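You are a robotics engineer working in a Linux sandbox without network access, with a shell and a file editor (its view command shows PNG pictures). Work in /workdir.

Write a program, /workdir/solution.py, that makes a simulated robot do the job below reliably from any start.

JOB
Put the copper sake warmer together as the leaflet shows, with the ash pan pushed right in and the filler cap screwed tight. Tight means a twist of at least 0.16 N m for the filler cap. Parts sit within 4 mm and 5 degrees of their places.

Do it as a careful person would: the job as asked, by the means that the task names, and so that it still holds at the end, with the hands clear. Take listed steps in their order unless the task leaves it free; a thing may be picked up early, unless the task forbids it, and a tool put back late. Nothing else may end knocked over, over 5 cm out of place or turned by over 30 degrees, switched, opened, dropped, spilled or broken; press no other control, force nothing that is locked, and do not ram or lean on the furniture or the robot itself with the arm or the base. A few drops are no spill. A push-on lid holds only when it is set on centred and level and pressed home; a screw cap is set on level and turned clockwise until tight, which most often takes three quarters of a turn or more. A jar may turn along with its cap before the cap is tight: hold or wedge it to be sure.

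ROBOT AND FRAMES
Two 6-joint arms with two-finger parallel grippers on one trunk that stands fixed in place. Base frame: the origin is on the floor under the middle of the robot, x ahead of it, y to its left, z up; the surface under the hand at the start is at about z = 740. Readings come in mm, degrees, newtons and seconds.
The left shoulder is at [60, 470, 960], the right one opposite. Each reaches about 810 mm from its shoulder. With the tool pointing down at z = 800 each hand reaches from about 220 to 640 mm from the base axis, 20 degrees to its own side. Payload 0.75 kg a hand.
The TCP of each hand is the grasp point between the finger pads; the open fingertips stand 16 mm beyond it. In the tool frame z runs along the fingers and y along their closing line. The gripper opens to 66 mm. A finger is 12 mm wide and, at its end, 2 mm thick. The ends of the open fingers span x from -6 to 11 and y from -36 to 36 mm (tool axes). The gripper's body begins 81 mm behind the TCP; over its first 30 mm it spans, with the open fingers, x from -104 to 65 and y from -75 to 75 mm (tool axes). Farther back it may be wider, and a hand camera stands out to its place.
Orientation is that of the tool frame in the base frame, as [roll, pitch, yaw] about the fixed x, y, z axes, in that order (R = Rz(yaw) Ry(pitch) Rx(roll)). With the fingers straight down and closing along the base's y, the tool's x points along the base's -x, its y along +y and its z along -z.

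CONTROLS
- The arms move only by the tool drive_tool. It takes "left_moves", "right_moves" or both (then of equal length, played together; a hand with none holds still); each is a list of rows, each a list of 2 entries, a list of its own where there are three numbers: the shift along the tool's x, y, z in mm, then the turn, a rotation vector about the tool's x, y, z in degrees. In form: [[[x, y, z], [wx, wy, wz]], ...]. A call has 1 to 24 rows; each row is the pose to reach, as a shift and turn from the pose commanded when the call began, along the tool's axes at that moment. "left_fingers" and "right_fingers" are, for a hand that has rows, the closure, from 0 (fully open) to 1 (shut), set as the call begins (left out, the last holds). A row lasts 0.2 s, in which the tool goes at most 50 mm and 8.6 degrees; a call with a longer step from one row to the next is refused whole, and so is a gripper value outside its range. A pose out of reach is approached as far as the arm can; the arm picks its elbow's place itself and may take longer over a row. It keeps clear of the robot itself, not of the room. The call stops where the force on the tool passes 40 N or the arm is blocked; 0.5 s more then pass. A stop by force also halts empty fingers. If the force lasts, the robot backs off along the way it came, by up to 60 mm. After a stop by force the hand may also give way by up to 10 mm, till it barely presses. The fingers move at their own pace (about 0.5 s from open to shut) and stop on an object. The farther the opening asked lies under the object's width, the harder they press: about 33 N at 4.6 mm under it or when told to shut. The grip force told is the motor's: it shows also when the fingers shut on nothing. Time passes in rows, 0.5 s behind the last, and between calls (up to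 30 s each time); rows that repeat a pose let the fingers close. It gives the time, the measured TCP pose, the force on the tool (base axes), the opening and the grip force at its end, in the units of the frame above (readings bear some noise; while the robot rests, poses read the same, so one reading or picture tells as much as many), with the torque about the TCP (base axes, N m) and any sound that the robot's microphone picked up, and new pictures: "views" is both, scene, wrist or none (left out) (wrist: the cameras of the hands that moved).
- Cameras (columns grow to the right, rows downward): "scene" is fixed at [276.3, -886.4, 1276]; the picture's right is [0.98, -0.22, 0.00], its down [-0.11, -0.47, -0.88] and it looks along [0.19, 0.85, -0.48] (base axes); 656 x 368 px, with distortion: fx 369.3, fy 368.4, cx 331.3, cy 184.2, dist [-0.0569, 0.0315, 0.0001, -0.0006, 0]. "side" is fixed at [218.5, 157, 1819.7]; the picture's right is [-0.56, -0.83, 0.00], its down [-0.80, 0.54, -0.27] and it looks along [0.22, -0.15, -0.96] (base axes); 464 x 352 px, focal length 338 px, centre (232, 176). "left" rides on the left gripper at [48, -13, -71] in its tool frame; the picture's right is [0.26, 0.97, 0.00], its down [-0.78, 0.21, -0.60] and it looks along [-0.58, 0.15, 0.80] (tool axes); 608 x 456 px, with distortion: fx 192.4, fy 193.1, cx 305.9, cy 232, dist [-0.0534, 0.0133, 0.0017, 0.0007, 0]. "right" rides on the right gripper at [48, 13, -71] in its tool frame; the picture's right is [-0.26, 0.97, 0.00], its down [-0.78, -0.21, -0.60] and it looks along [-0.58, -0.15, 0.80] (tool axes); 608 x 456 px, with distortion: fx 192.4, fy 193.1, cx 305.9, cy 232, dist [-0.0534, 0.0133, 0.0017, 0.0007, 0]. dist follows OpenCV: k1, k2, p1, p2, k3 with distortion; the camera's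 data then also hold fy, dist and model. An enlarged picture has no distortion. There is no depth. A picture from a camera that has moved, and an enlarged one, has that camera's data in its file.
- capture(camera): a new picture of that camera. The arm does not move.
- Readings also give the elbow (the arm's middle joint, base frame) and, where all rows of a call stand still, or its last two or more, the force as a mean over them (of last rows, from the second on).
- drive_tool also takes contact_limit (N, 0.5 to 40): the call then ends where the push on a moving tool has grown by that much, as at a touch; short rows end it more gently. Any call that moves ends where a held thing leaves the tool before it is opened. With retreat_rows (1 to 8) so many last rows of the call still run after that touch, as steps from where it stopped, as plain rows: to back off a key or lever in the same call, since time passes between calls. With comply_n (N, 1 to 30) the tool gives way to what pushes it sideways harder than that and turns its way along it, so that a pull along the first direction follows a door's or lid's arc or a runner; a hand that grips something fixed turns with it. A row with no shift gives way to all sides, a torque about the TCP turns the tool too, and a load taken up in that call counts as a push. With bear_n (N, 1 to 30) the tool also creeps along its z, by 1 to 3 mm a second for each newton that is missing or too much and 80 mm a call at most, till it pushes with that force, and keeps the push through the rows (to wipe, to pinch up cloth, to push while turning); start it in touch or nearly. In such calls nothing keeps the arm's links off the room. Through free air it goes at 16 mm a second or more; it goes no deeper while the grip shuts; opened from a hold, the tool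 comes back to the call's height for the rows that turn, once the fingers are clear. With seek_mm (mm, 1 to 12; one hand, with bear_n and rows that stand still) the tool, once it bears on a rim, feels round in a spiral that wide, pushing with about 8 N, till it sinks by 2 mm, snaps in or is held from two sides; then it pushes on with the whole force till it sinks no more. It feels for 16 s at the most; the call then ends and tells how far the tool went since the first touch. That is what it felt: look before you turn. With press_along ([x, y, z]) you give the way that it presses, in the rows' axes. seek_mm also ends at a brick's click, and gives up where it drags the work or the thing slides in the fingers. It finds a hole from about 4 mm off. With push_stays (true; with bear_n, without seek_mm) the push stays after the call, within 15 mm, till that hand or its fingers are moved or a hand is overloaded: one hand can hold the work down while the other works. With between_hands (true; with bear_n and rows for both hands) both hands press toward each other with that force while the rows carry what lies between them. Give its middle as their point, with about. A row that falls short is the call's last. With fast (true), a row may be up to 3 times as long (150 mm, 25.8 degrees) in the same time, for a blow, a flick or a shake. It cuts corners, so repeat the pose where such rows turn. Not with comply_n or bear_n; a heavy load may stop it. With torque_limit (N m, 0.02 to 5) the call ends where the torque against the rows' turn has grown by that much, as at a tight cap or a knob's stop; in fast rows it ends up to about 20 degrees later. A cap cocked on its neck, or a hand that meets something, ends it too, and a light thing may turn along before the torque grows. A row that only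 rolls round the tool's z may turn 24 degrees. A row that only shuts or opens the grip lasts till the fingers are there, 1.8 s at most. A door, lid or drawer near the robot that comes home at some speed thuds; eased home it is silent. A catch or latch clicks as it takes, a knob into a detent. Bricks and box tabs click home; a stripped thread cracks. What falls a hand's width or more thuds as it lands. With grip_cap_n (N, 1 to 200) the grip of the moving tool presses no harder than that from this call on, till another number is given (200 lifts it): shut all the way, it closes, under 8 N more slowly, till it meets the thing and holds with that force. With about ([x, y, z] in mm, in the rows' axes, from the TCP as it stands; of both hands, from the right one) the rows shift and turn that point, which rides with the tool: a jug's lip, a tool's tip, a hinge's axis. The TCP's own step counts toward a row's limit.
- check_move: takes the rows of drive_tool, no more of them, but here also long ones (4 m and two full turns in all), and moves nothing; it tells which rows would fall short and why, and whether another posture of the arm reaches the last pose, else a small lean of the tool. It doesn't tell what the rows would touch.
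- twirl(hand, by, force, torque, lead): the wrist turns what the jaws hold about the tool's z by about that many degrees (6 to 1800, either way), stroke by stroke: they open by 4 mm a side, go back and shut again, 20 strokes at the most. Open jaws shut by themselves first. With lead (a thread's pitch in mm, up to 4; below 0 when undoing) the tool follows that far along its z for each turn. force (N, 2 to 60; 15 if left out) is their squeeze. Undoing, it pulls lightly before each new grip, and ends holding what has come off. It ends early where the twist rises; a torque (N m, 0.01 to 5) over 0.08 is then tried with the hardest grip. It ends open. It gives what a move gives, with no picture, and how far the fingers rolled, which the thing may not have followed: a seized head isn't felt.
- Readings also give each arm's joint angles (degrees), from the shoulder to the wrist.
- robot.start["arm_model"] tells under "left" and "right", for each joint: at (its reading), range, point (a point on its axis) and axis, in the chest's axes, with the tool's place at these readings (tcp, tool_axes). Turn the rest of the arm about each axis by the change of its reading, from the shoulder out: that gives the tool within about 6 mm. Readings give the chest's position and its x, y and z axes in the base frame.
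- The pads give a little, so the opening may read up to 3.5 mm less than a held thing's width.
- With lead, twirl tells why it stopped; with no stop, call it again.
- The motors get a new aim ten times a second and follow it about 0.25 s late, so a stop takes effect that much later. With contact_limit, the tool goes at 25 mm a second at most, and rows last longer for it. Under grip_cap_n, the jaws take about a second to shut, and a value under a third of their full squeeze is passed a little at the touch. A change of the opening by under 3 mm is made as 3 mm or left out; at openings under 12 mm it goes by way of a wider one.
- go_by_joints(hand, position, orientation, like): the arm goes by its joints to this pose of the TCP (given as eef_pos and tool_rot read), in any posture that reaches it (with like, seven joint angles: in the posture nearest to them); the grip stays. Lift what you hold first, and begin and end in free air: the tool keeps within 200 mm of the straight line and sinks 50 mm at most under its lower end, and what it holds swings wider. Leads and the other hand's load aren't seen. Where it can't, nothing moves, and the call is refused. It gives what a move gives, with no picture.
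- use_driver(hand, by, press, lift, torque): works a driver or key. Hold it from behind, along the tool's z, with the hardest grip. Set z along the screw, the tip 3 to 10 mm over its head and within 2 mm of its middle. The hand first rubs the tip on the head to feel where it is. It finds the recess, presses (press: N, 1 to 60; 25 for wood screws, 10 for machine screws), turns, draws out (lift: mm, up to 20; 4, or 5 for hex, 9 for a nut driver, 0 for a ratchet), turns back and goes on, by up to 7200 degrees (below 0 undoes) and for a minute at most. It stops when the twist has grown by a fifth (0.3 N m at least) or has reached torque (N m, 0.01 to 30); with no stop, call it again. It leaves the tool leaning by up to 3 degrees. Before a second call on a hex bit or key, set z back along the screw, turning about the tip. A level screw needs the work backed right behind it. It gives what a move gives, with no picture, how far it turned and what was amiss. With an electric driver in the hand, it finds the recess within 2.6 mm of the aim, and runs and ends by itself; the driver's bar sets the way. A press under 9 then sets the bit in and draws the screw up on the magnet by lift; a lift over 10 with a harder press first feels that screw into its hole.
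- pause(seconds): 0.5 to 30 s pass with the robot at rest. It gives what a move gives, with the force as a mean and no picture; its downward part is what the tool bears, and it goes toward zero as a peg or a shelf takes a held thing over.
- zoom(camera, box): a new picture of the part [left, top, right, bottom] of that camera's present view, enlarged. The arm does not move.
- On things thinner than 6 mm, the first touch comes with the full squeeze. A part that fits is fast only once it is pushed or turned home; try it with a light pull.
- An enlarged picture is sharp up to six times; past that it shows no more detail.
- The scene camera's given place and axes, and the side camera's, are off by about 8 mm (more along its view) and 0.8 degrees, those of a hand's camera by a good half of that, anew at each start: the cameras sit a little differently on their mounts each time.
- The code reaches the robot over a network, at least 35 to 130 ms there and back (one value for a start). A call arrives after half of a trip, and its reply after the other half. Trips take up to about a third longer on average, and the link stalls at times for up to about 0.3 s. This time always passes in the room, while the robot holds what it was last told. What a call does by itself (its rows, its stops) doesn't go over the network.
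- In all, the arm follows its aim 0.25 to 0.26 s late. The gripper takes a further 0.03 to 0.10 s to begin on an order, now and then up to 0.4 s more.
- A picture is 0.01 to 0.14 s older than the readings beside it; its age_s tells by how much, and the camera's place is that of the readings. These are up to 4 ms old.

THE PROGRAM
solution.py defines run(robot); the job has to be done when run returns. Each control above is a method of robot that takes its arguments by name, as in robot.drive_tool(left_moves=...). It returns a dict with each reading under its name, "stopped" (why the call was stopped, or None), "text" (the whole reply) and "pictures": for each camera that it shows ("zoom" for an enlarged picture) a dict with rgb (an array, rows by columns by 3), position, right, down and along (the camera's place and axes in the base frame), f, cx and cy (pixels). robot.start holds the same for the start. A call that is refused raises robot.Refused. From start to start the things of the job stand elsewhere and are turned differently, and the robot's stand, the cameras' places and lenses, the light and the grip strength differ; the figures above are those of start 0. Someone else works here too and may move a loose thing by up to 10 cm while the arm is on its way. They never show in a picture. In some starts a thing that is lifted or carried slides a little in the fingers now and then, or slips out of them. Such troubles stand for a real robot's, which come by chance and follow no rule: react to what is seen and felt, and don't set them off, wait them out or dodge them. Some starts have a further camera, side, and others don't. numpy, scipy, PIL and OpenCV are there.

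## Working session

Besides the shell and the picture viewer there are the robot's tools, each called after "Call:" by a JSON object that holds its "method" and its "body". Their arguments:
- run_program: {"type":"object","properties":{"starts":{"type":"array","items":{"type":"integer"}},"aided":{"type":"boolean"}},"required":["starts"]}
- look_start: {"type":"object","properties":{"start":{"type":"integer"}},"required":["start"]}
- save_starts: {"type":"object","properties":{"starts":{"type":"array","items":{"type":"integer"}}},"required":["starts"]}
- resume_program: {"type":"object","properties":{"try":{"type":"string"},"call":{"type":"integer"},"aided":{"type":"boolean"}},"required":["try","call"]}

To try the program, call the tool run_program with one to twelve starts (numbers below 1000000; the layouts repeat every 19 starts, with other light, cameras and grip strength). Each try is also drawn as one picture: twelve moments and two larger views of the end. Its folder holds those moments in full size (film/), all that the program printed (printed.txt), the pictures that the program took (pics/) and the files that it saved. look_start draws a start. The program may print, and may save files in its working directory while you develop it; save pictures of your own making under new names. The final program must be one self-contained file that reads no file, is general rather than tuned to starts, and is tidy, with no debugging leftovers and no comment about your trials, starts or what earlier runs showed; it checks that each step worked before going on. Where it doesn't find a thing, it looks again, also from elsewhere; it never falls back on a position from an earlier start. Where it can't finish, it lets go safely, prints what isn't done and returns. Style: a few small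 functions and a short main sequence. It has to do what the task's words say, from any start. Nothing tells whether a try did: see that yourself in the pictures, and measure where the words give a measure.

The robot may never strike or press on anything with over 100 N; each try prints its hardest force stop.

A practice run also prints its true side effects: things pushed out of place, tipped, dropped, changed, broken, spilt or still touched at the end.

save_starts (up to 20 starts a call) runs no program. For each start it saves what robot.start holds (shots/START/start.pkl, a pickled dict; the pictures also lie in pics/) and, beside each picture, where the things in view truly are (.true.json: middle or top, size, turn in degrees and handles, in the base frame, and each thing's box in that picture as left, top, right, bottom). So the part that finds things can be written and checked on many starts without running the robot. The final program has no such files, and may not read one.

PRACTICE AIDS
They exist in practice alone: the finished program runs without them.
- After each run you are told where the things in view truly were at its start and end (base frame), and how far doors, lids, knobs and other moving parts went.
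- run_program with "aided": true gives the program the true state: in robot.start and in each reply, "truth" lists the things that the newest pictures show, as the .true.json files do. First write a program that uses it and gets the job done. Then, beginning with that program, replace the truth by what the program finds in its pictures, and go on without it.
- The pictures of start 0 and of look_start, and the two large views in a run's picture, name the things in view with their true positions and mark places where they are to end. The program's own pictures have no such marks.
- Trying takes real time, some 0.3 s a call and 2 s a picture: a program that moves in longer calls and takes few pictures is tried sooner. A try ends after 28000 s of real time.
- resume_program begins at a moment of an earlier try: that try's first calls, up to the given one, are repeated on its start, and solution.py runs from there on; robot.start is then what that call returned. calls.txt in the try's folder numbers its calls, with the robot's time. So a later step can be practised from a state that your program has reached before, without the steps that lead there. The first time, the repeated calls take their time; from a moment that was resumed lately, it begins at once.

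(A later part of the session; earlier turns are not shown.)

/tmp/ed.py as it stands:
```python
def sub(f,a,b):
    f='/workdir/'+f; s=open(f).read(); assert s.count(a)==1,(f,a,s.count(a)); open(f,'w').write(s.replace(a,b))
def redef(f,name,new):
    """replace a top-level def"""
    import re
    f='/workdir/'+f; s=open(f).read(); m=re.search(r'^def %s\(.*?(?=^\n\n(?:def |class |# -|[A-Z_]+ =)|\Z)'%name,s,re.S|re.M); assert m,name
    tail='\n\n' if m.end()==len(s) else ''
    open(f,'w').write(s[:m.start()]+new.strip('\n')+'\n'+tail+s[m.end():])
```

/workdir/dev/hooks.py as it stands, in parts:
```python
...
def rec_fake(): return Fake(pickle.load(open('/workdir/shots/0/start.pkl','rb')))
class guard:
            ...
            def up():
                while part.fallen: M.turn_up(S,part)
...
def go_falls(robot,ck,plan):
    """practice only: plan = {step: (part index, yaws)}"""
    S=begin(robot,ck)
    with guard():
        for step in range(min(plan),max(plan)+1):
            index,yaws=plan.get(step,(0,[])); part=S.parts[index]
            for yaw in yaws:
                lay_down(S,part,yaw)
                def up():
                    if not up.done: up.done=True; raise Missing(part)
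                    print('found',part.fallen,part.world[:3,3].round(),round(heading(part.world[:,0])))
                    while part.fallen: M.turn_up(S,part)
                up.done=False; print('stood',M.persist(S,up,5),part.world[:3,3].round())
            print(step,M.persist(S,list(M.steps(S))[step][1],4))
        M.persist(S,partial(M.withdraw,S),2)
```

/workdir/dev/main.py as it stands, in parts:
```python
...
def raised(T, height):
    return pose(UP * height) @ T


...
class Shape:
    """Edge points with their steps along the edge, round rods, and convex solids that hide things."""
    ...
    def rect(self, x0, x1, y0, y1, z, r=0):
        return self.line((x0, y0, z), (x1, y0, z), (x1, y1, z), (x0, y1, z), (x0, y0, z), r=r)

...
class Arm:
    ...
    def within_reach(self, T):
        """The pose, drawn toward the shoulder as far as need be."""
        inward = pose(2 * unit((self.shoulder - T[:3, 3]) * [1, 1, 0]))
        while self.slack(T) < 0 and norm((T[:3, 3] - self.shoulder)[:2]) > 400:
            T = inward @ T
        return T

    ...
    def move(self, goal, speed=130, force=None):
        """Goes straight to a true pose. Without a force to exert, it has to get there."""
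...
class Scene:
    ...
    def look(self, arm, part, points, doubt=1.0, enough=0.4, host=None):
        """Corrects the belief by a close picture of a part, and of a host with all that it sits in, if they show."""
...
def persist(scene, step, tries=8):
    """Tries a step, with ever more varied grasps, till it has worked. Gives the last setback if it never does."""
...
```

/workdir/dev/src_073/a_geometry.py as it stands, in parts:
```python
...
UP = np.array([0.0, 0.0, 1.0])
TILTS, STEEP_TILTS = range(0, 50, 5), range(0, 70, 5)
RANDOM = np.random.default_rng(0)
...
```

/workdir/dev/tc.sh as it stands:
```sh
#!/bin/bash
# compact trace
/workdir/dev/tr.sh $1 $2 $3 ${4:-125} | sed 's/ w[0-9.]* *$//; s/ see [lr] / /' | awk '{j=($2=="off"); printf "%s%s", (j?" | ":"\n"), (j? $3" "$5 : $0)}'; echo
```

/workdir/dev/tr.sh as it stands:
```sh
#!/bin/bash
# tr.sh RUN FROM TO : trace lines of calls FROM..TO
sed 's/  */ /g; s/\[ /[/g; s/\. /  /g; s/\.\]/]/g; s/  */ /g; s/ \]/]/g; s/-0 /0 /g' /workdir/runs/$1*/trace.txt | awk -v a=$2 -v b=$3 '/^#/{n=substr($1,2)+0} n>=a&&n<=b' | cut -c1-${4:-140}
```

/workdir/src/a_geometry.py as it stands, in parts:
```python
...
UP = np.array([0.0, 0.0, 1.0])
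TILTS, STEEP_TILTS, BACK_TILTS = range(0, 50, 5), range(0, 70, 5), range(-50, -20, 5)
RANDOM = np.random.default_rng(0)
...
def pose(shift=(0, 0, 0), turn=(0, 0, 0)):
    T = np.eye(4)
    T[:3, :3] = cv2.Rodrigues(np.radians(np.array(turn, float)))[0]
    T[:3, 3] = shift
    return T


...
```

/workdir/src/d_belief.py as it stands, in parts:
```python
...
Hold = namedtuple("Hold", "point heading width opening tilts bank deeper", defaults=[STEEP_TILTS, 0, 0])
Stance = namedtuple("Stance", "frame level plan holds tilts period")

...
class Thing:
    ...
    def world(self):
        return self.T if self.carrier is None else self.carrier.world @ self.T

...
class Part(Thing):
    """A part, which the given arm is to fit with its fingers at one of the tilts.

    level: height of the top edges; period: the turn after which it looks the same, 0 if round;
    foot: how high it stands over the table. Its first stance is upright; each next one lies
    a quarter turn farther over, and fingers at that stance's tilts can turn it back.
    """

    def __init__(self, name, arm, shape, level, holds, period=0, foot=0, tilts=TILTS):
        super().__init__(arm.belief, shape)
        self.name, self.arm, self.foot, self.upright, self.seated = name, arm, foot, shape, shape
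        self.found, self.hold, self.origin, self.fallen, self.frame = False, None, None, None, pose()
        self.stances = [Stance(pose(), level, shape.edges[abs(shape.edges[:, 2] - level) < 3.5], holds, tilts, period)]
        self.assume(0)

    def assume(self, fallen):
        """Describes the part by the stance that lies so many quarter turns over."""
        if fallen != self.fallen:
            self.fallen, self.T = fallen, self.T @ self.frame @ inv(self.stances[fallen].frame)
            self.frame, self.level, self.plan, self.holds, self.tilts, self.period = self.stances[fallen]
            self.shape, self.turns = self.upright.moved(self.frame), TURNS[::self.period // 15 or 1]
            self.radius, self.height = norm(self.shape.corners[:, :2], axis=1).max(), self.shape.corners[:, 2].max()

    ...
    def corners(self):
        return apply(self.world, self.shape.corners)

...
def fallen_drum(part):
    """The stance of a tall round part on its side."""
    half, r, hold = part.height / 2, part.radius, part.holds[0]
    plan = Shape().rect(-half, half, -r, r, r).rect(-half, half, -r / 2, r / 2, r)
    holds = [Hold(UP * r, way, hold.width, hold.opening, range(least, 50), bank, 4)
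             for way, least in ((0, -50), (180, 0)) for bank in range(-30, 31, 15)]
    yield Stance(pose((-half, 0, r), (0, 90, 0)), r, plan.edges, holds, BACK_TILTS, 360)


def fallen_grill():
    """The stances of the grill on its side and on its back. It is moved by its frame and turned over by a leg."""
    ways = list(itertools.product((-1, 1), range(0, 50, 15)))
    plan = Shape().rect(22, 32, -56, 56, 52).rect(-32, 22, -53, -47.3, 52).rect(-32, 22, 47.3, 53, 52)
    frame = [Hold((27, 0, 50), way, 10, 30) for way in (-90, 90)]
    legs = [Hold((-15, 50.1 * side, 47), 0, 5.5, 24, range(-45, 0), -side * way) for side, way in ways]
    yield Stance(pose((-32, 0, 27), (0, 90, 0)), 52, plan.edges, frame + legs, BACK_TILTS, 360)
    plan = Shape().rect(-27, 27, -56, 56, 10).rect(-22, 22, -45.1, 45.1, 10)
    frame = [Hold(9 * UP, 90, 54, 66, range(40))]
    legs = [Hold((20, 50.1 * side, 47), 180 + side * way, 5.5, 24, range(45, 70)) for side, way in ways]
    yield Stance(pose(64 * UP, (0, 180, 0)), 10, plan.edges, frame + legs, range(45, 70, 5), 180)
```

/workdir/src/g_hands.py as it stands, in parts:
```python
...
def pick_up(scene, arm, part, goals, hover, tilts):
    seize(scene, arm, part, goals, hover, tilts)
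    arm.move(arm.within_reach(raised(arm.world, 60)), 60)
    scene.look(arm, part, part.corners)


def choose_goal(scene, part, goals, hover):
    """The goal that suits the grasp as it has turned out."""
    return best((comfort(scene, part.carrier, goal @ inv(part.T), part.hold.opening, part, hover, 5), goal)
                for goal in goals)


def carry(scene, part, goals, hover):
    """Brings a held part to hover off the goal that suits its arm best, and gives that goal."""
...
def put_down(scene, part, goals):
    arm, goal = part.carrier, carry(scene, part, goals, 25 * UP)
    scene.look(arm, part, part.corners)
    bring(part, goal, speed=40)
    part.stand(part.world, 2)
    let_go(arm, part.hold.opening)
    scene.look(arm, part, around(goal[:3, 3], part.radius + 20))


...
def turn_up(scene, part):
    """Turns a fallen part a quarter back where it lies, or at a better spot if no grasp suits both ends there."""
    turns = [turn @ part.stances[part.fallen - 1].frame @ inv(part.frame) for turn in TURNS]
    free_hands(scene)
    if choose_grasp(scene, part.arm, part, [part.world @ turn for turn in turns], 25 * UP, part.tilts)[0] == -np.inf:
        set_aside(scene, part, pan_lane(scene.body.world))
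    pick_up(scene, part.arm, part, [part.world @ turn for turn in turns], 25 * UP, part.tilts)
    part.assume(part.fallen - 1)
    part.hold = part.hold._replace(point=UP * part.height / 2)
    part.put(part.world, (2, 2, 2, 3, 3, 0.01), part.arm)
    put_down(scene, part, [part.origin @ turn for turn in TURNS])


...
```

Call:
{"method": "resume_program", "body": {"try": "074_start72", "call": 230}}

```text
start 72: the program ran to its end; ended at 1674 s after 687 calls; force stops 0; side effects: none; picture: runs/079_start72/film.png
truly, at the start (base frame, mm): copper warmer body middle [580.0, -50.0, 809.0], turned -97.0 degrees; ash pan middle [397.0, 162.0, 755.0], turned -85.0 degrees; iron fire pot middle [545.0, 327.0, 778.0], turned -95.0 degrees; charcoal briquette middle [397.0, 256.0, 763.0], turned -96.0 degrees; snack grill middle [684.0, 188.0, 772.0], turned 5.0 degrees; bath cover middle [470.0, -400.0, 757.0], turned -52.0 degrees; tin beaker middle [716.0, -278.0, 798.0], turned -123.0 degrees; beaker lid middle [405.0, -149.0, 754.0], turned -116.0 degrees; tin beaker middle [647.0, -396.0, 798.0], turned -113.0 degrees; beaker lid middle [481.0, -255.0, 754.0], turned -78.0 degrees; sake thermometer middle [629.0, 354.0, 786.0], turned -90.0 degrees; filler cap middle [400.0, -59.0, 749.0], turned -88.0 degrees
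truly, at the end (base frame, mm): copper warmer body middle [456.0, -5.0, 809.0], turned -121.0 degrees; ash pan middle [469.0, 103.0, 768.0], turned -121.0 degrees; iron fire pot middle [506.0, 80.0, 844.0], turned -175.0 degrees; charcoal briquette middle [506.0, 79.0, 875.0], turned -113.0 degrees; snack grill middle [575.0, 171.0, 767.0], turned 87.0 degrees; bath cover middle [443.0, -27.0, 876.0], turned -121.0 degrees; tin beaker middle [716.0, -278.0, 798.0], turned -123.0 degrees; beaker lid middle [403.0, -237.0, 754.0], turned -131.0 degrees; tin beaker middle [479.0, -11.0, 842.0], turned -120.0 degrees; beaker lid middle [481.0, -255.0, 754.0], turned -78.0 degrees; sake thermometer middle [629.0, 354.0, 786.0], turned -90.0 degrees; filler cap middle [263.0, -99.0, 749.0], turned -13.0 degrees
laid fire pot [506. 328. 764.] -160
#252 the fire pot is not where it was
found 1 [458. 297. 740.] -154
stood None [455. 295. 740.]
3 None
4 None
laid grill [542. 242. 759.] 135
#375 the grill is not where it was
found 1 [527. 251. 740.] 131
stood None [522. 257. 740.]
laid grill [522. 257. 760.] -135
#465 the grill is not where it was
found 1 [511. 241. 740.] -144
#502 the grill is not where it was
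found 1 [508. 242. 740.] -146
#551 the grill is not where it was
found 0 [494. 240. 740.] 24
stood None [494. 240. 740.]
laid grill [494. 240. 760.] -45
#586 the grill is not where it was
found 2 [572. 175. 740.] 132
#632 the grill is out of reach
found 1 [574. 171. 740.] -93
#656 the grill is out of reach
found 1 [574. 171. 740.] -93
#674 the grill is out of reach
found 1 [574. 171. 740.] -93
stood the grill is out of reach [574. 171. 740.]
#692 the grill is out of reach
#710 the grill is out of reach
#728 the grill is out of reach
5 the grill is out of reach
6 None
laid beaker [ 642. -397.  757.] 160
#801 the beaker is not where it was
found 1 [ 573. -370.  740.] 158
stood None [ 573. -369.  740.]
#885 the beaker binds
7 None
```

```bash
cd /workdir; dev/tc.sh 079_start72 488 503 140; dev/tc.sh 079_start72 538 552 140; dev/tc.sh 079_start72 609 633 140; dev/tc.sh 079_start72 866 886 140
```

```text
#488 grip 24 -> 24.1
#489 mv l [0 0 18] miss [1.8 -0.4 0.8 0.1 -0.1 0.3] F [1 0 -6]
#490 mv l [-2 -1 10] miss [0.1 -0.4 0.3 0 -0.2 0] F [1 0 -5]
#491 mv l [56 -39 -6] miss [-1 0.6 -3.9 0.5 0.7 -0.2] F [0 -1 4]
#492 mv l [57 -39 -2] miss [-1.1 -0.2 -0.6 -0.1 0.2 -0.2] F [-1 -2 4]
#493 mv l [1 0 -165] miss [1.8 -2.7 0.3 0.1 0 -0.5] F [0 0 4]
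#494 grill 0.67 n110 [1.1 5 1 0.2 -0.2 -0.4]
#495 mv l [-2 -3 -40] miss [1.7 1.7 2.3 -0.1 -0.3 0.2] F [-5 5 5]
#496 grill 0.60/0.67 n89 [0 -4.7 -0.1 -0.1 -0.1 0.4]
#497 mv l [-6 0 -3] miss [0.8 0.3 -0.7 -0.2 0.2 0.5] F [5 -2 -4]
#498 grill 0.72 n103 [0.3 -0.3 -0.1 -0.1 -0.1 0]
#499 mv l [21 0 -19] miss [-1.2 -0.8 -0.5 0.3 0 -0.2] F [-6 3 5]
#500 grip 0 -> 4.2
#501 mv l [0 0 60] miss [0 0.9 -1 0 0.2 -0.2] F [1 -2 -8]
#502 grill 0.39/0.39 n65 NO
#502 SETBACK the grill is not where it was
#502 recover
#502 carry grill
#503 mv l [0 0 163] miss [-1.8 3.4 -0.4 0.3 0.2 0.3] F [3 -2 -8]

#538 mv l [-2 -5 -39] miss [1.7 2 1.9 0.1 -0.2 0.3] F [-4 4 6]
#539 grill 0.40/0.70 n82 [-0.6 -4.5 -0.6 -0.1 -0.1 0.3]
#540 mv l [-5 0 -3] miss [-1.8 0.1 -1.3 0.1 0.1 -0] F [2 0 3]
#541 grill 0.70 n93 [0.2 0 -0.2 -0.1 -0.1 0]
#542 mv l [26 1 -19] miss [-0.6 -1.3 0.2 -0.4 0 -0.1] F [-6 3 5]
#543 mv l [1 1 -0] miss [0.8 0.3 0.4 0.1 -0.1 -0] F [-4 4 4]
#544 grip 0 -> 4.2
#545 mv l [0 0 60] miss [-0.4 1.1 -0.6 0.3 0.2 0.1] F [1 -1 -9]
#546 grill 0.43 n44 [-0.9 -0.5 -0.7 0.1 0.6 -0.1]
#546 carry grill
#547 mv l [0 0 190] miss [-0.4 1.2 -0.1 -0.1 0 0.1] F [2 0 -7]
#548 mv l [0 1 0] miss [-0.4 1.3 -2.1 -0.1 0.1 0.2] F [-10 2 -5]
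#549 mv l [0 -1 2] miss [0.8 0.3 0.6 0.2 0 0.1] F [-13 -1 -4]
#550 mv l [-1 0 -253] miss [1.2 -2.4 0.6 -0.1 0.2 -0.1] F [-10 2 3]
#551 grill 0.36 n44 NO
#551 SETBACK the grill is not where it was
#551 recover
#551 carry grill
#552 mv l [0 0 210] miss [-1 0.7 -2.3 0 0.3 0.3] F [3 0 -8]

#609 grip 24 -> 23.8
#610 mv l [0 0 28] miss [0.3 0.4 0 0.2 -0.1 0.3] F [2 0 -6]
#611 mv l [121 -55 0] miss [0.2 -1.8 -2.7 -0.2 0.5 -0.2] F [-10 1 -3]
#612 mv l [120 -53 3] miss [-0.2 0.6 -3.2 0.2 0.6 0.2] F [-16 1 -3]
#613 mv l [0 -1 -168] miss [0.5 -0.9 -0.9 0 0.1 -0.5] F [-3 1 4]
#614 grill 0.62 n428 [0.3 -0.2 -0.1 0 0 0.2]
#615 mv l [-1 1 -38] miss [1.2 -0.9 1.8 -0.1 -0.2 -0.1] F [-12 0 4]
#616 grill 0.68 n393 [0.1 -0.4 0 0 0 0.1]
#617 mv l [5 -26 -24] miss [1.5 1 1.1 0 -0.1 0.4] F [-11 3 5]
#618 mv l [-1 -1 -1] miss [1.1 -0.5 1 0 -0.1 0.1] F [-10 2 4]
#619 grip 0 -> 4.8
#620 mv l [0 0 60] miss [-1 0.3 -4.7 0.1 -0.1 -0.4] F [2 0 -9]
#621 grill 0.80 n316 [-0.9 -1.2 0.5 -0.1 -0.1 -0.5]
#621 carry grill
#622 mv l [0 0 179] miss [-0.7 1.5 1 0.3 0.2 0.5] F [2 -1 -7]
#623 mv l [-13 13 8] miss [0.3 -0.6 1.3 -0.1 -0.2 -0.5] F [-8 3 -2]
#624 mv l [-29 -21 -5] miss [0.4 -0.1 -1.8 0.1 0.3 0.2] F [21 -6 3]
#625 mv l [-30 -21 -3] miss [-1.5 0.1 1.6 -0.1 -0.1 -0] F [14 -4 -1]
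#626 mv l [2 0 -214] miss [1.2 -2.1 4 0.1 -0.1 0.1] F [-7 3 4]
#627 grill 0.75 n308 [-1.4 -8.5 -7.3 -9.2 0.9 0.4]
#628 mv l [-4 2 -31] miss [1 -1.7 -0.8 -0.1 -0.1 -0.2] F [2 0 4]
#629 mv l [0 0 0] miss [0 0 0 0 0 -0] F [-1 1 5]
#630 grip 24 -> 24.1
#631 mv l [-16 24 30] miss [-1.1 -0.6 0.1 -0.2 0 -0] F [9 -4 -9]
#632 grill 0.80 n338 [0.5 1.7 -0.2 -0.2 0.3 0.1]
#632 turn_up grill
#632 set_aside grill
#632 SETBACK the grill is out of reach
#632 recover
#633 mv l [0 0 0] miss [-2.1 0.6 -0.5 -0.1 0.2 0.1] F [2 -1 -7]

#866 body 0.91 n68 [0 0 0.1 0 0 -0]
#866 beaker 0.79 n161 [0.1 0.1 -0.2 0.1 -0.1 -0]
#866 bath cover 0.83 n75 [-0.1 -0.1 -0.1 0 0 0.1] | 3.3 19.7
#867 mv r [-1 2 -12] miss [1.1 -1.7 0.8 -0.4 -0.1 -0.4] F [15 19 0]
#868 body 0.87 n68 [-0.1 0.2 0.2 0 0 -0]
#868 beaker 0.77 n188 [0.1 0 0 0 0 0]
#868 bath cover 0.82 n70 [-0.2 -0.2 -0.1 -0.1 0 0] | 2.9 8.3
#869 mv r [-2 2 -5] miss [-0.2 0.3 2.3 0.2 -0.2 0.1] F [10 13 0]
#870 body 0.80 n68 [0.1 0.1 0 0 0 -0]
#870 beaker 0.75 n218 [0 0.1 -0.1 0.1 0 -0]
#870 bath cover 0.80 n68 [0.1 0.1 0 0 0 0] | 0.8 5.4
#871 mv r [0 0 -3] miss [0.3 0.2 0.7 0.1 -0.2 0.2] F [-4 -8 -2]
#872 body 0.76 n68 [0.1 -0.1 0 0 0 0]
#872 beaker 0.75 n218 [0 0 -0.1 0 0 0]
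#872 bath cover 0.78 n69 [0.1 0 -0.1 -0.1 0 0] | 1.1 2.7
#873 mv r [-1 0 -0] miss [0.9 2 2.1 0.4 -0.4 0.1] F [3 4 3]
#874 body 0.83 n62 [0 0.1 0 0 0 -0]
#874 beaker 0.74 n218 [0 0 0 0 0 -0]
#874 bath cover 0.75 n73 [0 -0.1 -0.1 -0.1 0 0] | 3.0 4.3
#875 mv r [0 0 10] miss [-0.6 1 2.3 0.2 -0.2 -0.1] F [-7 -8 -7]
#876 mv r [-1 -3 -9] miss [-1.4 0.2 -3 -0.3 0.1 0.1] F [15 19 0]
#877 body 0.89 n62 [0.1 0 0.1 0 0 -0]
#877 beaker 0.76 n218 [0 0 0 0 0 -0]
#877 bath cover 0.79 n46 [-0.1 0 -0.1 -0.1 0 0] | 1.5 4.6
#878 mv r [1 0 -2] miss [0 0.3 3.4 0.5 0.1 0.1] F [8 9 0]
#879 body 0.77 n62 [0.1 -0.1 0 0 0 0]
#879 beaker 0.74 n212 [0 0 0 0 0 -0]
#879 bath cover 0.79 n71 [0 -0.1 -0.1 0 0 0] | 1.0 5.5
#880 mv r [0 0 -3] miss [0.6 0.1 1.2 0.2 0.1 0] F [-2 -3 1]
#881 body 0.83 n62 [-0.1 0.3 0 0 0 -0]
#881 beaker 0.76 n218 [0 0 0 0 0 0]
#881 bath cover 0.79 n66 [0 0.2 0 0 0 0] | 0.9 3.2
#882 mv r [-1 0 -7] miss [-0.4 -0.7 -1.2 -0.6 0.1 0] F [1 1 2] w47.3 f3 
#883 body 0.75 n61 [0.5 0 0.6 0 0 -0]
#883 beaker 0.76 n184 [-0.2 0.4 0.1 0.1 -0.1 0]
#883 bath cover 0.78 n48 [-0.3 -0.2 -0.7 0 0 -0.1] | 1.9 -5.4
#884 mv r [0 1 -20] miss [3.9 5.6 16.1 1.5 -2.3 1] F [9 10 14] w47.3 f1  | 11.9 16.5
#885 mv r [-3 -6 35] miss [1.4 -0.3 0.9 0.4 -0.3 -0.1] F [-7 -8 -3]
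#885 SETBACK the beaker binds
#885 recover
#886 mv r [-89 -229 20] miss [-1.4 -0.4 1.9 0.8 -0.1 0] F [9 8 -1]
```

```bash
cd /workdir/runs/079_start72; python3 -c "
import cv2,numpy as np
ims=[cv2.resize(cv2.imread('ov/%03d.jpg'%n),(608,456)) for n in (498,502,546,551)]
cv2.imwrite('/tmp/a.png',np.vstack([np.hstack(ims[:2]),np.hstack(ims[2:])]))"
```

```text
(no output)
```

View /tmp/a.png

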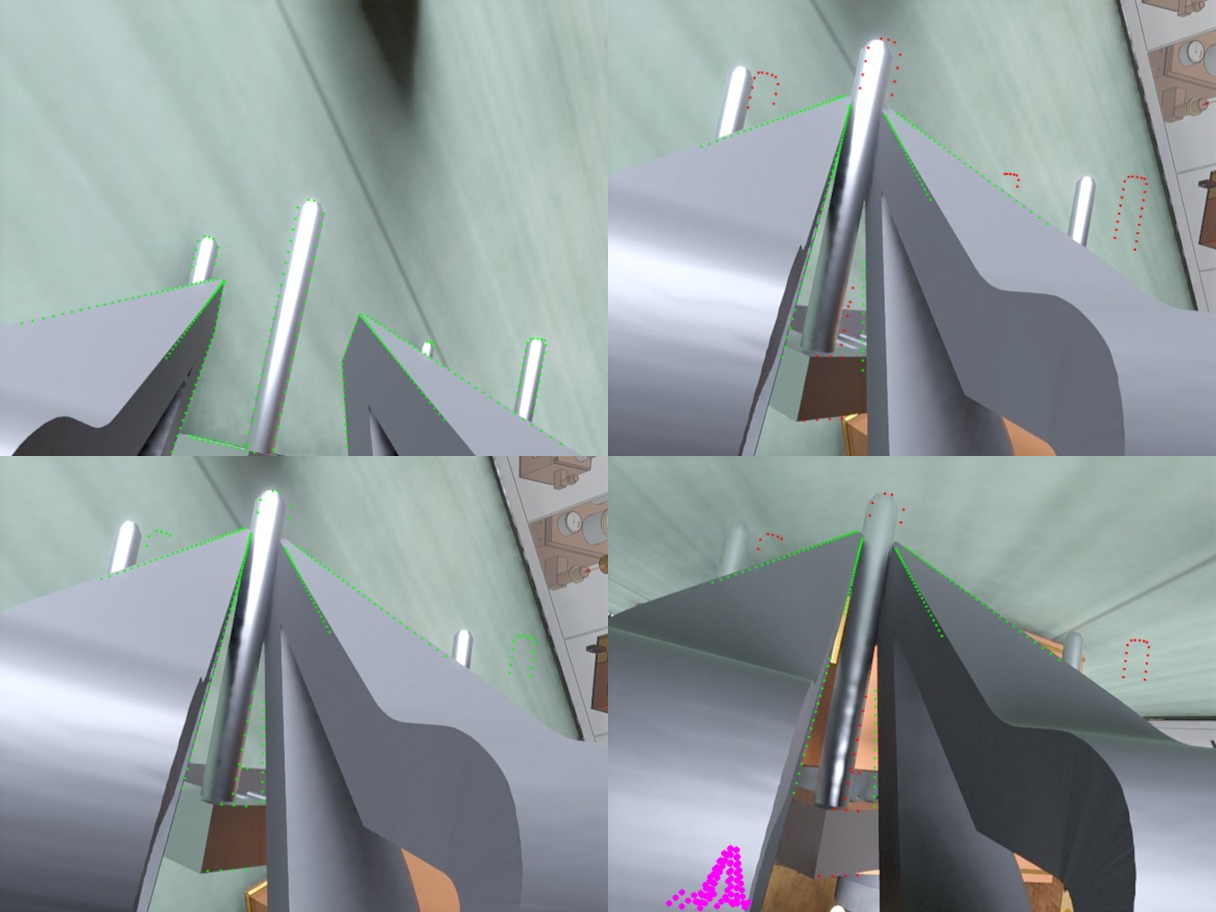

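```bash
cd /workdir/dev; cat > _e.py <<'EOF'
from ed import *
sub('src/g_hands.py', '''    arm.move(arm.within_reach(raised(arm.world, 60)), 60)
    scene.look(arm, part, part.corners)
''', '''    arm.move(arm.within_reach(raised(arm.world, 60)), 60)
    scene.look(arm, part, part.corners, 6 if part.fallen else 1)
''')
sub('src/d_belief.py', "5.5, 24, range(-45, 0), -side * way)", "5.5, 24, range(-45, 50), -side * way)")
EOF
python3 _e.py; D=/workdir/runs/074_start72; printf "import sys; sys.path.insert(0,'/workdir/dev')\nfrom hooks import *\ndef run(robot): go_falls(robot,'$D/ck_5.pkl',{5:(3,[135,225,315,45])})\n" > ../solution.py
```

```text
(no output)
```

Call:
{"method": "resume_program", "body": {"try": "074_start72", "call": 289}}

```text
start 72: the program ran to its end; ended at 916 s after 236 calls; force stops 0; side effects: none; picture: runs/080_start72/film.png
truly, at the start (base frame, mm): copper warmer body middle [580.0, -50.0, 809.0], turned -97.0 degrees; ash pan middle [397.0, 162.0, 755.0], turned -85.0 degrees; iron fire pot middle [545.0, 327.0, 778.0], turned -95.0 degrees; charcoal briquette middle [397.0, 256.0, 763.0], turned -96.0 degrees; snack grill middle [684.0, 188.0, 772.0], turned 5.0 degrees; bath cover middle [470.0, -400.0, 757.0], turned -52.0 degrees; tin beaker middle [716.0, -278.0, 798.0], turned -123.0 degrees; beaker lid middle [405.0, -149.0, 754.0], turned -116.0 degrees; tin beaker middle [647.0, -396.0, 798.0], turned -113.0 degrees; beaker lid middle [481.0, -255.0, 754.0], turned -78.0 degrees; sake thermometer middle [629.0, 354.0, 786.0], turned -90.0 degrees; filler cap middle [400.0, -59.0, 749.0], turned -88.0 degrees
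truly, at the end (base frame, mm): copper warmer body middle [456.0, -5.0, 809.0], turned -121.0 degrees; ash pan middle [469.0, 103.0, 768.0], turned -121.0 degrees; iron fire pot middle [506.0, 80.0, 844.0], turned -123.0 degrees; charcoal briquette middle [507.0, 80.0, 875.0], turned -112.0 degrees; snack grill middle [237.0, 198.0, 795.0], turned -108.0 degrees; bath cover middle [470.0, -400.0, 757.0], turned -52.0 degrees; tin beaker middle [716.0, -278.0, 798.0], turned -123.0 degrees; beaker lid middle [403.0, -237.0, 754.0], turned -131.0 degrees; tin beaker middle [647.0, -396.0, 798.0], turned -113.0 degrees; beaker lid middle [481.0, -255.0, 754.0], turned -78.0 degrees; sake thermometer middle [629.0, 354.0, 786.0], turned -90.0 degrees; filler cap middle [263.0, -99.0, 749.0], turned -13.0 degrees
laid grill [542. 242. 760.] 135
#308 the grill is not where it was
found 1 [532. 262. 740.] 141
stood None [541. 257. 740.]
laid grill [461. 257. 760.] -135
#395 the grill is not where it was
found 1 [458. 249. 740.] -139
stood None [459. 247. 740.]
laid grill [419. 247. 760.] -45
#461 the grill is not where it was
found 2 [470. 196. 740.] 112
#501 the grill is not where it was
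#505 the left arm does not get through
found 1 [328. 450. 982.] 179
#513 the left arm does not get through
found 1 [330. 450. 983.] 180
stood the left arm does not get through [343. 312. 971.]
FAILED Missing('the grill is not where it was')
```

```bash
cd /workdir; dev/tc.sh 080_start72 482 526 190 | cut -c1-200; python3 -c "
import cv2
im=cv2.imread('/workdir/runs/080_start72/film.png'); cv2.imwrite('/tmp/a.png',im[400:])"
```

```text
#483 grill 0.67 n424 [0.1 -0.2 0.1 0 0 0]
#483 discover grill 0.62 True [470 196] [(0.6, 2, 470, 196), (0.58, 2, 470, 196), (0.35, 1, 794, -118), (0.35, 0, 450, 202)]
#483 draw_near
#483 turn_up grill
#483 take left grill tilt45 hd-210
#484 grip 24 -> 24.1
#485 mv l [84 -48 -3] miss [0.7 -0.3 -0.7 0.3 0.3 0.1] F [-8 2 -3]
#486 mv l [83 -48 -2] miss [1 -0.4 -0.7 -0.1 0.2 0.2] F [-12 1 -1]
#487 mv l [-1 0 -133] miss [-0.5 0 -0.8 0 0 -0.6] F [1 1 4]
#488 grill 0.52/0.52/0.53 n428 [0.5 -0.1 0 -0.1 -0.1 0.4]
#489 mv l [-1 0 -38] miss [-1 -0.6 0.2 -0.2 0.2 0.1] F [3 0 4]
#490 grill 0.68 n332 [0.1 0.1 -0.2 0.1 0 -0.2]
#491 mv l [-2 -25 -25] miss [1.1 -0.1 0.6 0.1 -0.1 0.3] F [-9 3 5]
#492 grip 0 -> 4.8
#493 mv l [0 0 60] miss [0.6 0.3 -4.2 0.3 -0.1 -0.2] F [2 0 -8]
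#494 grill 0.79 n302 [-0.8 -1.9 0.2 -0.1 -0.2 -1.8]
#494 carry grill
#495 mv l [0 0 187] miss [1.1 2.2 0.8 0 -0.2 0] F [2 -1 -7]
#496 mv l [2 2 4] miss [-0.7 1.8 2.7 -0.1 0.1 0.4] F [7 -1 -4]
#497 mv l [3 0 2] miss [0.9 -1.5 -0.4 0.3 0 -0.1] F [-16 7 -8]
#498 mv l [-43 -4 -5] miss [-1.4 1.3 -1 -0.1 0.2 0] F [17 -6 3]
#499 mv l [-42 -5 -4] miss [-0.3 -0.4 0.8 -0.1 0.1 0.2] F [12 -1 -1]
#500 mv l [0 0 -221] miss [1.6 -3.4 3.1 -0.1 -0.5 -0.8] F [-8 3 4]
#501 grill 0.15/0.20/0.24 n283 NO
#501 SETBACK the grill is not where it was
#501 recover
#501 carry grill
#502 mv l [0 0 217] miss [-0.2 1.7 -3.1 0.1 0.2 0.9] F [2 -2 -6]
#503 mv l [-11 13 2] miss [1.7 -0.5 0 0 -0.4 2.3] F [-15 4 -4]
#504 mv l [-13 13 2] miss [11.6 -14.1 -3.3 -0.9 -0.8 68.6] F [4 0 2] w5.0 SHORT joint 5 at its end 
#505 mv l [19 -4 -218] miss [-19.3 5.5 211.5 -1.3 -0.7 67.3] F [2 1 2] w5.0 SHORT joint 5 at its end 
#505 SETBACK the left arm does not get through
#505 recover
#506 mv l [-123 221 20] miss [-3.8 0.3 0.9 -0.2 0.6 -0.6] F [8 0 3]
#507 mv r [44 246 -17] miss [0.1 1.2 -3.4 -1.1 0.2 -0.1] F [-6 -6 -2]
#508 mv r [44 244 -13] miss [1.1 1.3 -1.2 -0.5 0 0.5] F [-10 -18 -7]
#509 body 0.84 n506 [-0.8 -0.9 -0.2 -0.1 0.1 0]
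#509 draw_near
#509 turn_up grill
#509 carry grill
#510 mv r [-43 -246 15] miss [-1.7 -1.1 -0.8 0.8 -0.1 0] F [8 7 1]
#511 mv r [-41 -245 16] miss [-0.3 -1.5 -1.5 1 -0.2 0.1] F [2 1 -6]
#512 mv l [58 -104 -6] miss [4.2 1.2 -1.7 0.3 0 0.3] F [-10 4 -6]
#513 mv l [54 -105 -4] miss [-35.4 68.1 1 -0.6 -18.1 23.9] F [-12 5 -6] w5.0 SHORT joint 5 at its end 
#513 SETBACK the left arm does not get through
#513 recover
#514 mv l [-76 140 10] miss [-2.4 0.1 1.1 -0.4 0 -0.4] F [8 -1 5]
#515 mv r [42 246 -15] miss [1.2 1.4 -2.1 -1.1 0.3 -0.2] F [-6 -7 -1]
#516 mv r [41 245 -13] miss [-0.4 0.1 -2.7 -0.3 -0.2 0.1] F [-10 -18 -7]
#517 body 0.83 n499 [-0.2 -0.3 -0.2 -0.1 0.1 -0]
#517 draw_near
#517 turn_up grill
#517 carry grill
#518 mv r [-42 -245 16] miss [1.1 -0.1 1.4 0.8 0.2 0] F [8 8 2]
#519 mv r [-43 -245 15] miss [-1 0.3 -0.4 0.6 -0.3 0.1] F [6 0 -0]
#520 mv l [57 -104 -6] miss [4.5 1 -0.4 0.5 -0.1 0.6] F [-10 4 -5]
#521 mv l [53 -105 -6] miss [-34.5 67.4 1.1 -0.5 -18.1 24] F [-12 5 -5] w5.0 SHORT joint 5 at its end 
#521 take left grill tilt0 hd-90
#522 SOUND heard: thud
#522 grip 30 -> 30.0
#523 mv l [-38 -1 21] miss [-2.4 1.8 2.3 0 0 -0.1] F [10 -4 3]
#524 mv l [-35 -3 18] miss [-1.2 0.8 -0.4 0.1 -0.2 -0.4] F [7 -5 5]
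#525 grill 0.09/0.08/0.11 n346 NO
#525 File "/workdir/dev/main.py", line 1014, in look
 self.recognise(view, thing, doubt, enough, thing is part)
 ~~~~~~~~~~~~~~^^^^^^^^^^^^^^^^^^^^^^^^^^^^^^^^^^^^^^^^^^^
 File "/workdir/dev/hooks.py", line 39, in recognise
 try: r=_rec(s,v,t,*a,**k); ok=True; return r
 ~~~~^^^^^^^^^^^^^^
 File "/workdir/dev/main.py", line 1004, in recognise
 raise Missing(thing)
main.Missing: the grill is not where it was
```

View /tmp/a.png

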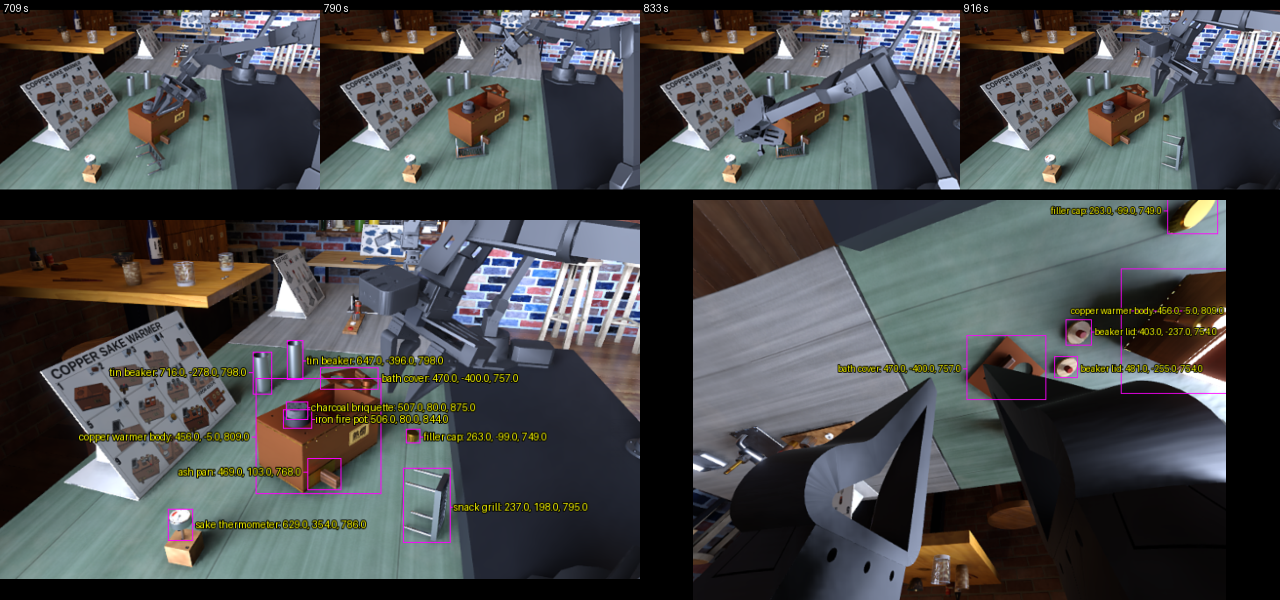

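```bash
cd /workdir/runs/080_start72; grep -a "see l grill" trace.txt | awk '$1>="#349" && $1<="#365" || $1>="#430" && $1<="#445"' | cut -c1-110; python3 -c "
import cv2,numpy as np
ims=[cv2.resize(cv2.imread('ov/%03d.jpg'%n),(608,456)) for n in (494,501)]
cv2.imwrite('/tmp/a.png',np.hstack(ims))"
```

```text
#351   see l grill 0.67 n343 [-0.4  0.4 -0.   0.1  0.1 -0. ]
#357   see l grill 0.81 n182 [ 0.2  0.2 -0.6  0.1 -0.1  0.1]
#359   see l grill 0.72 n210 [-0.3 -0.1 -0.4  0.2 -0.1 -0. ]
#365   see l grill 0.74 n61 [-0.5  2.2 -2.7  2.6  1.1  0.2]
#432   see l grill 0.61 n61 [ 0.7 -4.4 -3.4 -4.2  0.8  0.7]
#437   see l grill 0.69 n65 [ 0.2 -0.3 -0.2  0.1  0.8 -0.3]
#442   see l grill 0.60 n301 [-1.4  0.7 -0.8 -0.2 -0.1 -0.6]
```

View /tmp/a.png

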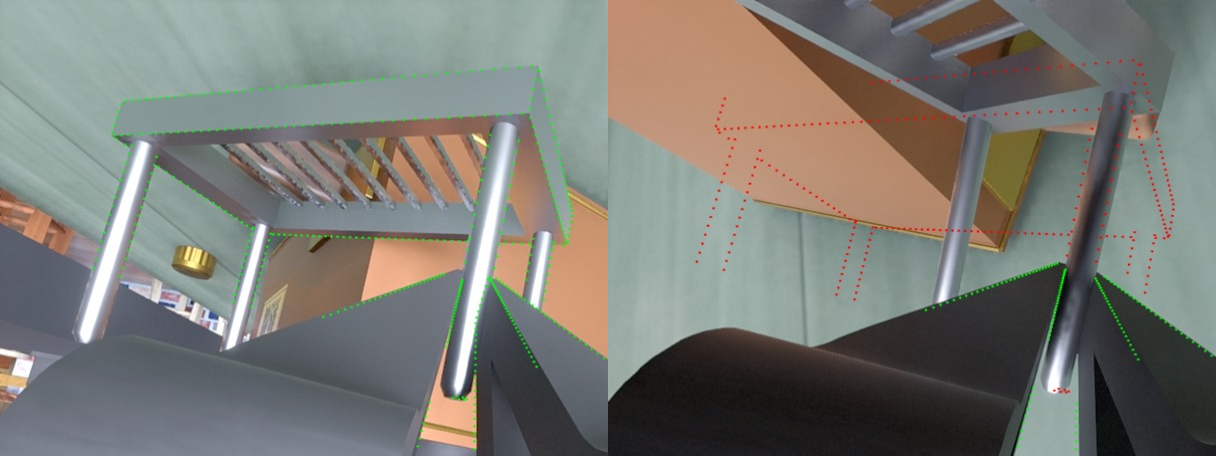

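```bash
cd /workdir/dev; cat > _e.py <<'EOF'
from ed import *
sub('src/d_belief.py','Stance = namedtuple("Stance", "frame level plan holds tilts period")','Stance = namedtuple("Stance", "frame level plan holds period tilts back", defaults=[360, range(-50, -20, 5), 0])')
sub('src/a_geometry.py', "TILTS, STEEP_TILTS, BACK_TILTS = range(0, 50, 5), range(0, 70, 5), range(-50, -20, 5)", "TILTS, STEEP_TILTS = range(0, 50, 5), range(0, 70, 5)")
sub('src/d_belief.py','''Its first stance is upright; each next one lies
    a quarter turn farther over, and fingers at that stance's tilts can turn it back.
''','''Its first stance is upright; the others are fallen ones,
    which fingers that lean back can turn by a quarter into the stance numbered back.
''')
sub('src/d_belief.py',"< 3.5], holds, tilts, period)]","< 3.5], holds, period, tilts)]")
sub('src/d_belief.py','"""Describes the part by the stance that lies so many quarter turns over."""','"""Describes the part by the stance of this number."""')
sub('src/d_belief.py',"self.holds, self.tilts, self.period = self.stances[fallen]","self.holds, self.period, self.tilts, self.back = self.stances[fallen]")
sub('src/d_belief.py',"r, plan.edges, holds, BACK_TILTS, 360)","r, plan.edges, holds)")
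redef('src/d_belief.py','fallen_grill','''
def fallen_grill():
    """The stances of the grill on its side, where only a leg serves to right it, on its end and on its back."""
    def plan(half, level):
        shape = Shape().rect(22, 32, -half - 5.5, half + 5.5, level)
        return shape.rect(-32, 22, -half - 3, -half + 3, level).rect(-32, 22, half - 3, half + 3, level).edges

    def across(point):
        return [Hold(point, 0, 54, 66, range(-50, 40)), Hold(point, 180, 54, 66, range(30))]

    edge = [Hold((27, 0, 50), way, 10, 30) for way in (-90, 90)]
    legs = [Hold((-15, 50.1 * side, 47), 0, 5.5, 24, range(-45, 50), -side * bank)
            for side in (-1, 1) for bank in range(0, 50, 15)]
    quarter, rims = pose(turn=90 * UP), Shape().rect(-56, 56, -27, 27, 10).rect(-45, 45, -22, 22, 10).edges
    yield Stance(pose((-32, 0, 27), (0, 90, 0)), 52, plan(50, 52), edge + legs)
    yield Stance(pose((-32, 0, 56), (0, 90, 0)) @ quarter, 109, plan(22, 109), across((27, 0, 56)))
    yield Stance(pose(64 * UP, (0, 180, 0)) @ quarter, 10, rims, across(8 * UP), 180, back=2)
''')
sub('src/g_hands.py',"part.stances[part.fallen - 1].frame","part.stances[part.back].frame")
sub('src/g_hands.py',"part.assume(part.fallen - 1)","part.assume(part.back)")
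sub('src/g_hands.py','''    arm, goal = part.carrier, carry(scene, part, goals, 25 * UP)
    scene.look(arm, part, part.corners)
''','''    part.origin = choose_goal(scene, part, goals, 25 * UP)[1]
    arm, goal = part.carrier, carry(scene, part, [part.origin], 25 * UP)
    scene.look(arm, part, part.corners)
''')
sub('dev/hooks.py',"                up.done=False; print('stood',M.persist(S,up,5),part.world[:3,3].round())\n","                up.done=False; e=M.persist(S,up,5); print('stood',e,part.world[:3,3].round())\n                if e: return\n")
EOF
python3 _e.py; awk 'length>120{print FILENAME":"FNR": "length": "$0}' ../src/*.py; python3 -c "
import hooks
S=hooks.Scene(hooks.rec_fake())
g=S.grill
for k in (1,2,3,0): g.assume(k); print(k,g.shape.corners.min(0).round(1),g.shape.corners.max(0).round(1),len(g.turns))
"; tail -5 ../src/d_belief.py | cat -A | cut -c1-60; head -3 ../src/e_arm.py
```

```text
1 [-31.5 -56.    0. ] [32. 56. 54.] 1
2 [-31.5 -27.    0. ] [ 32.  27. 112.] 1
3 [-56. -27.   0.] [56.  27.  63.5] 2
0 [-27.  -56.    0.5] [27. 56. 64.] 2
    yield Stance(pose((-32, 0, 27), (0, 90, 0)), 52, plan(50
    yield Stance(pose((-32, 0, 56), (0, 90, 0)) @ quarter, 1
    yield Stance(pose(64 * UP, (0, 180, 0)) @ quarter, 10, r
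$
$
# ---------------------------------------------------------------- arms

def tool_pose(point, yaw, tilt):
```

Call:
{"method": "resume_program", "body": {"try": "074_start72", "call": 289}}

```text
start 72: the program ran to its end; ended at 1591 s after 571 calls; force stops 0; side effects: none; picture: runs/081_start72/film.png
truly, at the start (base frame, mm): copper warmer body middle [580.0, -50.0, 809.0], turned -97.0 degrees; ash pan middle [397.0, 162.0, 755.0], turned -85.0 degrees; iron fire pot middle [545.0, 327.0, 778.0], turned -95.0 degrees; charcoal briquette middle [397.0, 256.0, 763.0], turned -96.0 degrees; snack grill middle [684.0, 188.0, 772.0], turned 5.0 degrees; bath cover middle [470.0, -400.0, 757.0], turned -52.0 degrees; tin beaker middle [716.0, -278.0, 798.0], turned -123.0 degrees; beaker lid middle [405.0, -149.0, 754.0], turned -116.0 degrees; tin beaker middle [647.0, -396.0, 798.0], turned -113.0 degrees; beaker lid middle [481.0, -255.0, 754.0], turned -78.0 degrees; sake thermometer middle [629.0, 354.0, 786.0], turned -90.0 degrees; filler cap middle [400.0, -59.0, 749.0], turned -88.0 degrees
truly, at the end (base frame, mm): copper warmer body middle [456.0, -5.0, 809.0], turned -121.0 degrees; ash pan middle [469.0, 103.0, 768.0], turned -121.0 degrees; iron fire pot middle [506.0, 80.0, 844.0], turned -123.0 degrees; charcoal briquette middle [507.0, 80.0, 875.0], turned -112.0 degrees; snack grill middle [507.0, 80.0, 882.0], turned 59.0 degrees; bath cover middle [470.0, -400.0, 757.0], turned -52.0 degrees; tin beaker middle [716.0, -278.0, 798.0], turned -123.0 degrees; beaker lid middle [403.0, -237.0, 754.0], turned -131.0 degrees; tin beaker middle [647.0, -396.0, 798.0], turned -113.0 degrees; beaker lid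 middle [481.0, -255.0, 754.0], turned -78.0 degrees; sake thermometer middle [629.0, 354.0, 786.0], turned -90.0 degrees; filler cap middle [263.0, -99.0, 749.0], turned -13.0 degrees
laid grill [542. 242. 760.] 135
#307 the grill is not where it was
found 1 [522. 259. 740.] 134
#363 the grill is not where it was
found 1 [520. 251. 740.] 75
stood None [520. 249. 740.]
laid grill [440. 249. 760.] -135
#432 the grill is not where it was
found 1 [436. 242. 740.] -137
#467 the grill is not where it was
found 1 [452. 236. 740.] -133
stood None [454. 235. 740.]
laid grill [454. 235. 760.] -45
#533 the grill is not where it was
found 1 [490. 223. 740.] -60
#566 the grill is not where it was
found 1 [488. 230. 740.] -62
#603 the grill is not where it was
found 1 [487. 238. 740.] -60
#668 the grill is not where it was
found 0 [523. 231. 740.] 142
stood None [523. 231. 740.]
laid grill [443. 231. 760.] 45
#702 the grill is not where it was
found 1 [469. 251. 740.] 46
#735 the grill is not where it was
found 1 [466. 243. 740.] 45
#775 the grill is not where it was
found 1 [466. 241. 740.] 45
stood None [466. 241. 740.]
5 None
```

```bash
cd /workdir/runs/081_start72; grep -a -E -B7 "SETBACK" trace.txt | grep -a -E "grill|SETBACK|grip" | grep -a -v "^--" | sed 's/  */ /g' | cut -c1-100 | tail -48;  grep -a -E "take left" trace.txt | cut -c1-50 | tr '\n' ';'; python3 -c "
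import cv2,numpy as np
ims=[cv2.resize(cv2.imread('ov/%03d.jpg'%n),(456,342)) for n in (363,467,566,603,668,735)]
cv2.imwrite('/tmp/a.png',np.vstack([np.hstack(ims[:3]),np.hstack(ims[3:])]))"
```

```text
#306 grip 66 -> 66.1
#307 SETBACK the grill is not where it was
#358 see l grill 0.76 n229 [ 0.1 0. -0. 0. -0.1 -0. ]
#361 grip 0 -> 5.0
#363 see l grill 0.21/0.21 n71 NO
#363 SETBACK the grill is not where it was
#431 grip 66 -> 66.1
#432 SETBACK the grill is not where it was
#462 see l grill 0.77 n120 [ 0.2 -0.5 -0.2 -0.1 -0. 0.4]
#466 grip 0 -> 4.2
#467 SETBACK the grill is not where it was
#532 grip 66 -> 65.8
#533 SETBACK the grill is not where it was
#560 see l grill 0.62 n371 [-0.3 -0.7 -0. -0.1 0. -0.1]
#562 see l grill 0.66 n192 [-0.5 0. -0.3 -0. 0. -0.1]
#564 grip 0 -> 5.0
#566 see l grill 0.19/0.19/0.21 n220 NO
#566 SETBACK the grill is not where it was
#597 see l grill 0.58/0.58/0.58 n308 [-0.3 0.1 0.2 -0. 0.1 0.1]
#599 see l grill 0.68 n194 [-0. 0.1 0.2 0. 0. 0.1]
#601 grip 0 -> 5.0
#603 see l grill 0.21/0.22/0.25 n205 NO
#603 SETBACK the grill is not where it was
#663 see l grill 0.77 n72 [ 0.5 1.1 -0.7 -0.2 -0.3 -0. ]
#663 carry grill
#668 see l grill 0.33/0.35/0.28 n72 NO
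#668 SETBACK the grill is not where it was
#701 grip 66 -> 66.1
#702 SETBACK the grill is not where it was
#730 see l grill 0.73 n144 [0.2 0.3 0. 0. 0. 0.1]
#733 grip 0 -> 5.0
#735 see l grill 0.31/0.28/0.17 n113 NO
#735 SETBACK the grill is not where it was
#769 see l grill 0.72 n120 [ 0.1 0.2 0. 0. -0. 0.1]
#771 see l grill 0.77 n121 [ 0.1 0.3 0. 0. -0. -0. ]
#773 grip 0 -> 4.8
#775 see l grill 0.31/0.29 n80 NO
#775 SETBACK the grill is not where it was
#289 take left grill tilt0 hd-90;#329 take left grill tilt15 hd-90;#348 take left grill tilt47 hd0;#390 take left grill tilt45 hd0;#411 take left grill tilt5 hd90;#454 take left grill tilt48 hd0;#491 take left grill tilt47 hd0;#514 take left grill tilt45 hd15;#555 take left grill tilt15 hd0;#592 take left grill tilt15 hd0;#629 take left grill tilt10 hd-90;#651 take left grill tilt47 hd0;#682 take left grill tilt0 hd-90;#724 take left grill tilt42 hd0;#761 take left grill tilt47 hd0;#801 take left grill tilt45 hd0;#822 take left grill tilt15 hd90;[ WARN:0@0.018] global loadsave.cpp:275 findDecoder imread_('ov/467.jpg'): can't open/read file: check file path/integrity
Traceback (most recent call last):
  File "<string>", line 3, in <module>
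    ims=[cv2.resize(cv2.imread('ov/%03d.jpg'%n),(456,342)) for n in (363,467,566,603,668,735)]
         ~~~~~~~~~~^^^^^^^^^^^^^^^^^^^^^^^^^^^^^^^^^^^^^^^
cv2.error: OpenCV(4.12.0) /io/opencv/modules/imgproc/src/resize.cpp:4208: error: (-215:Assertion failed) !ssize.empty() in function 'resize'
```

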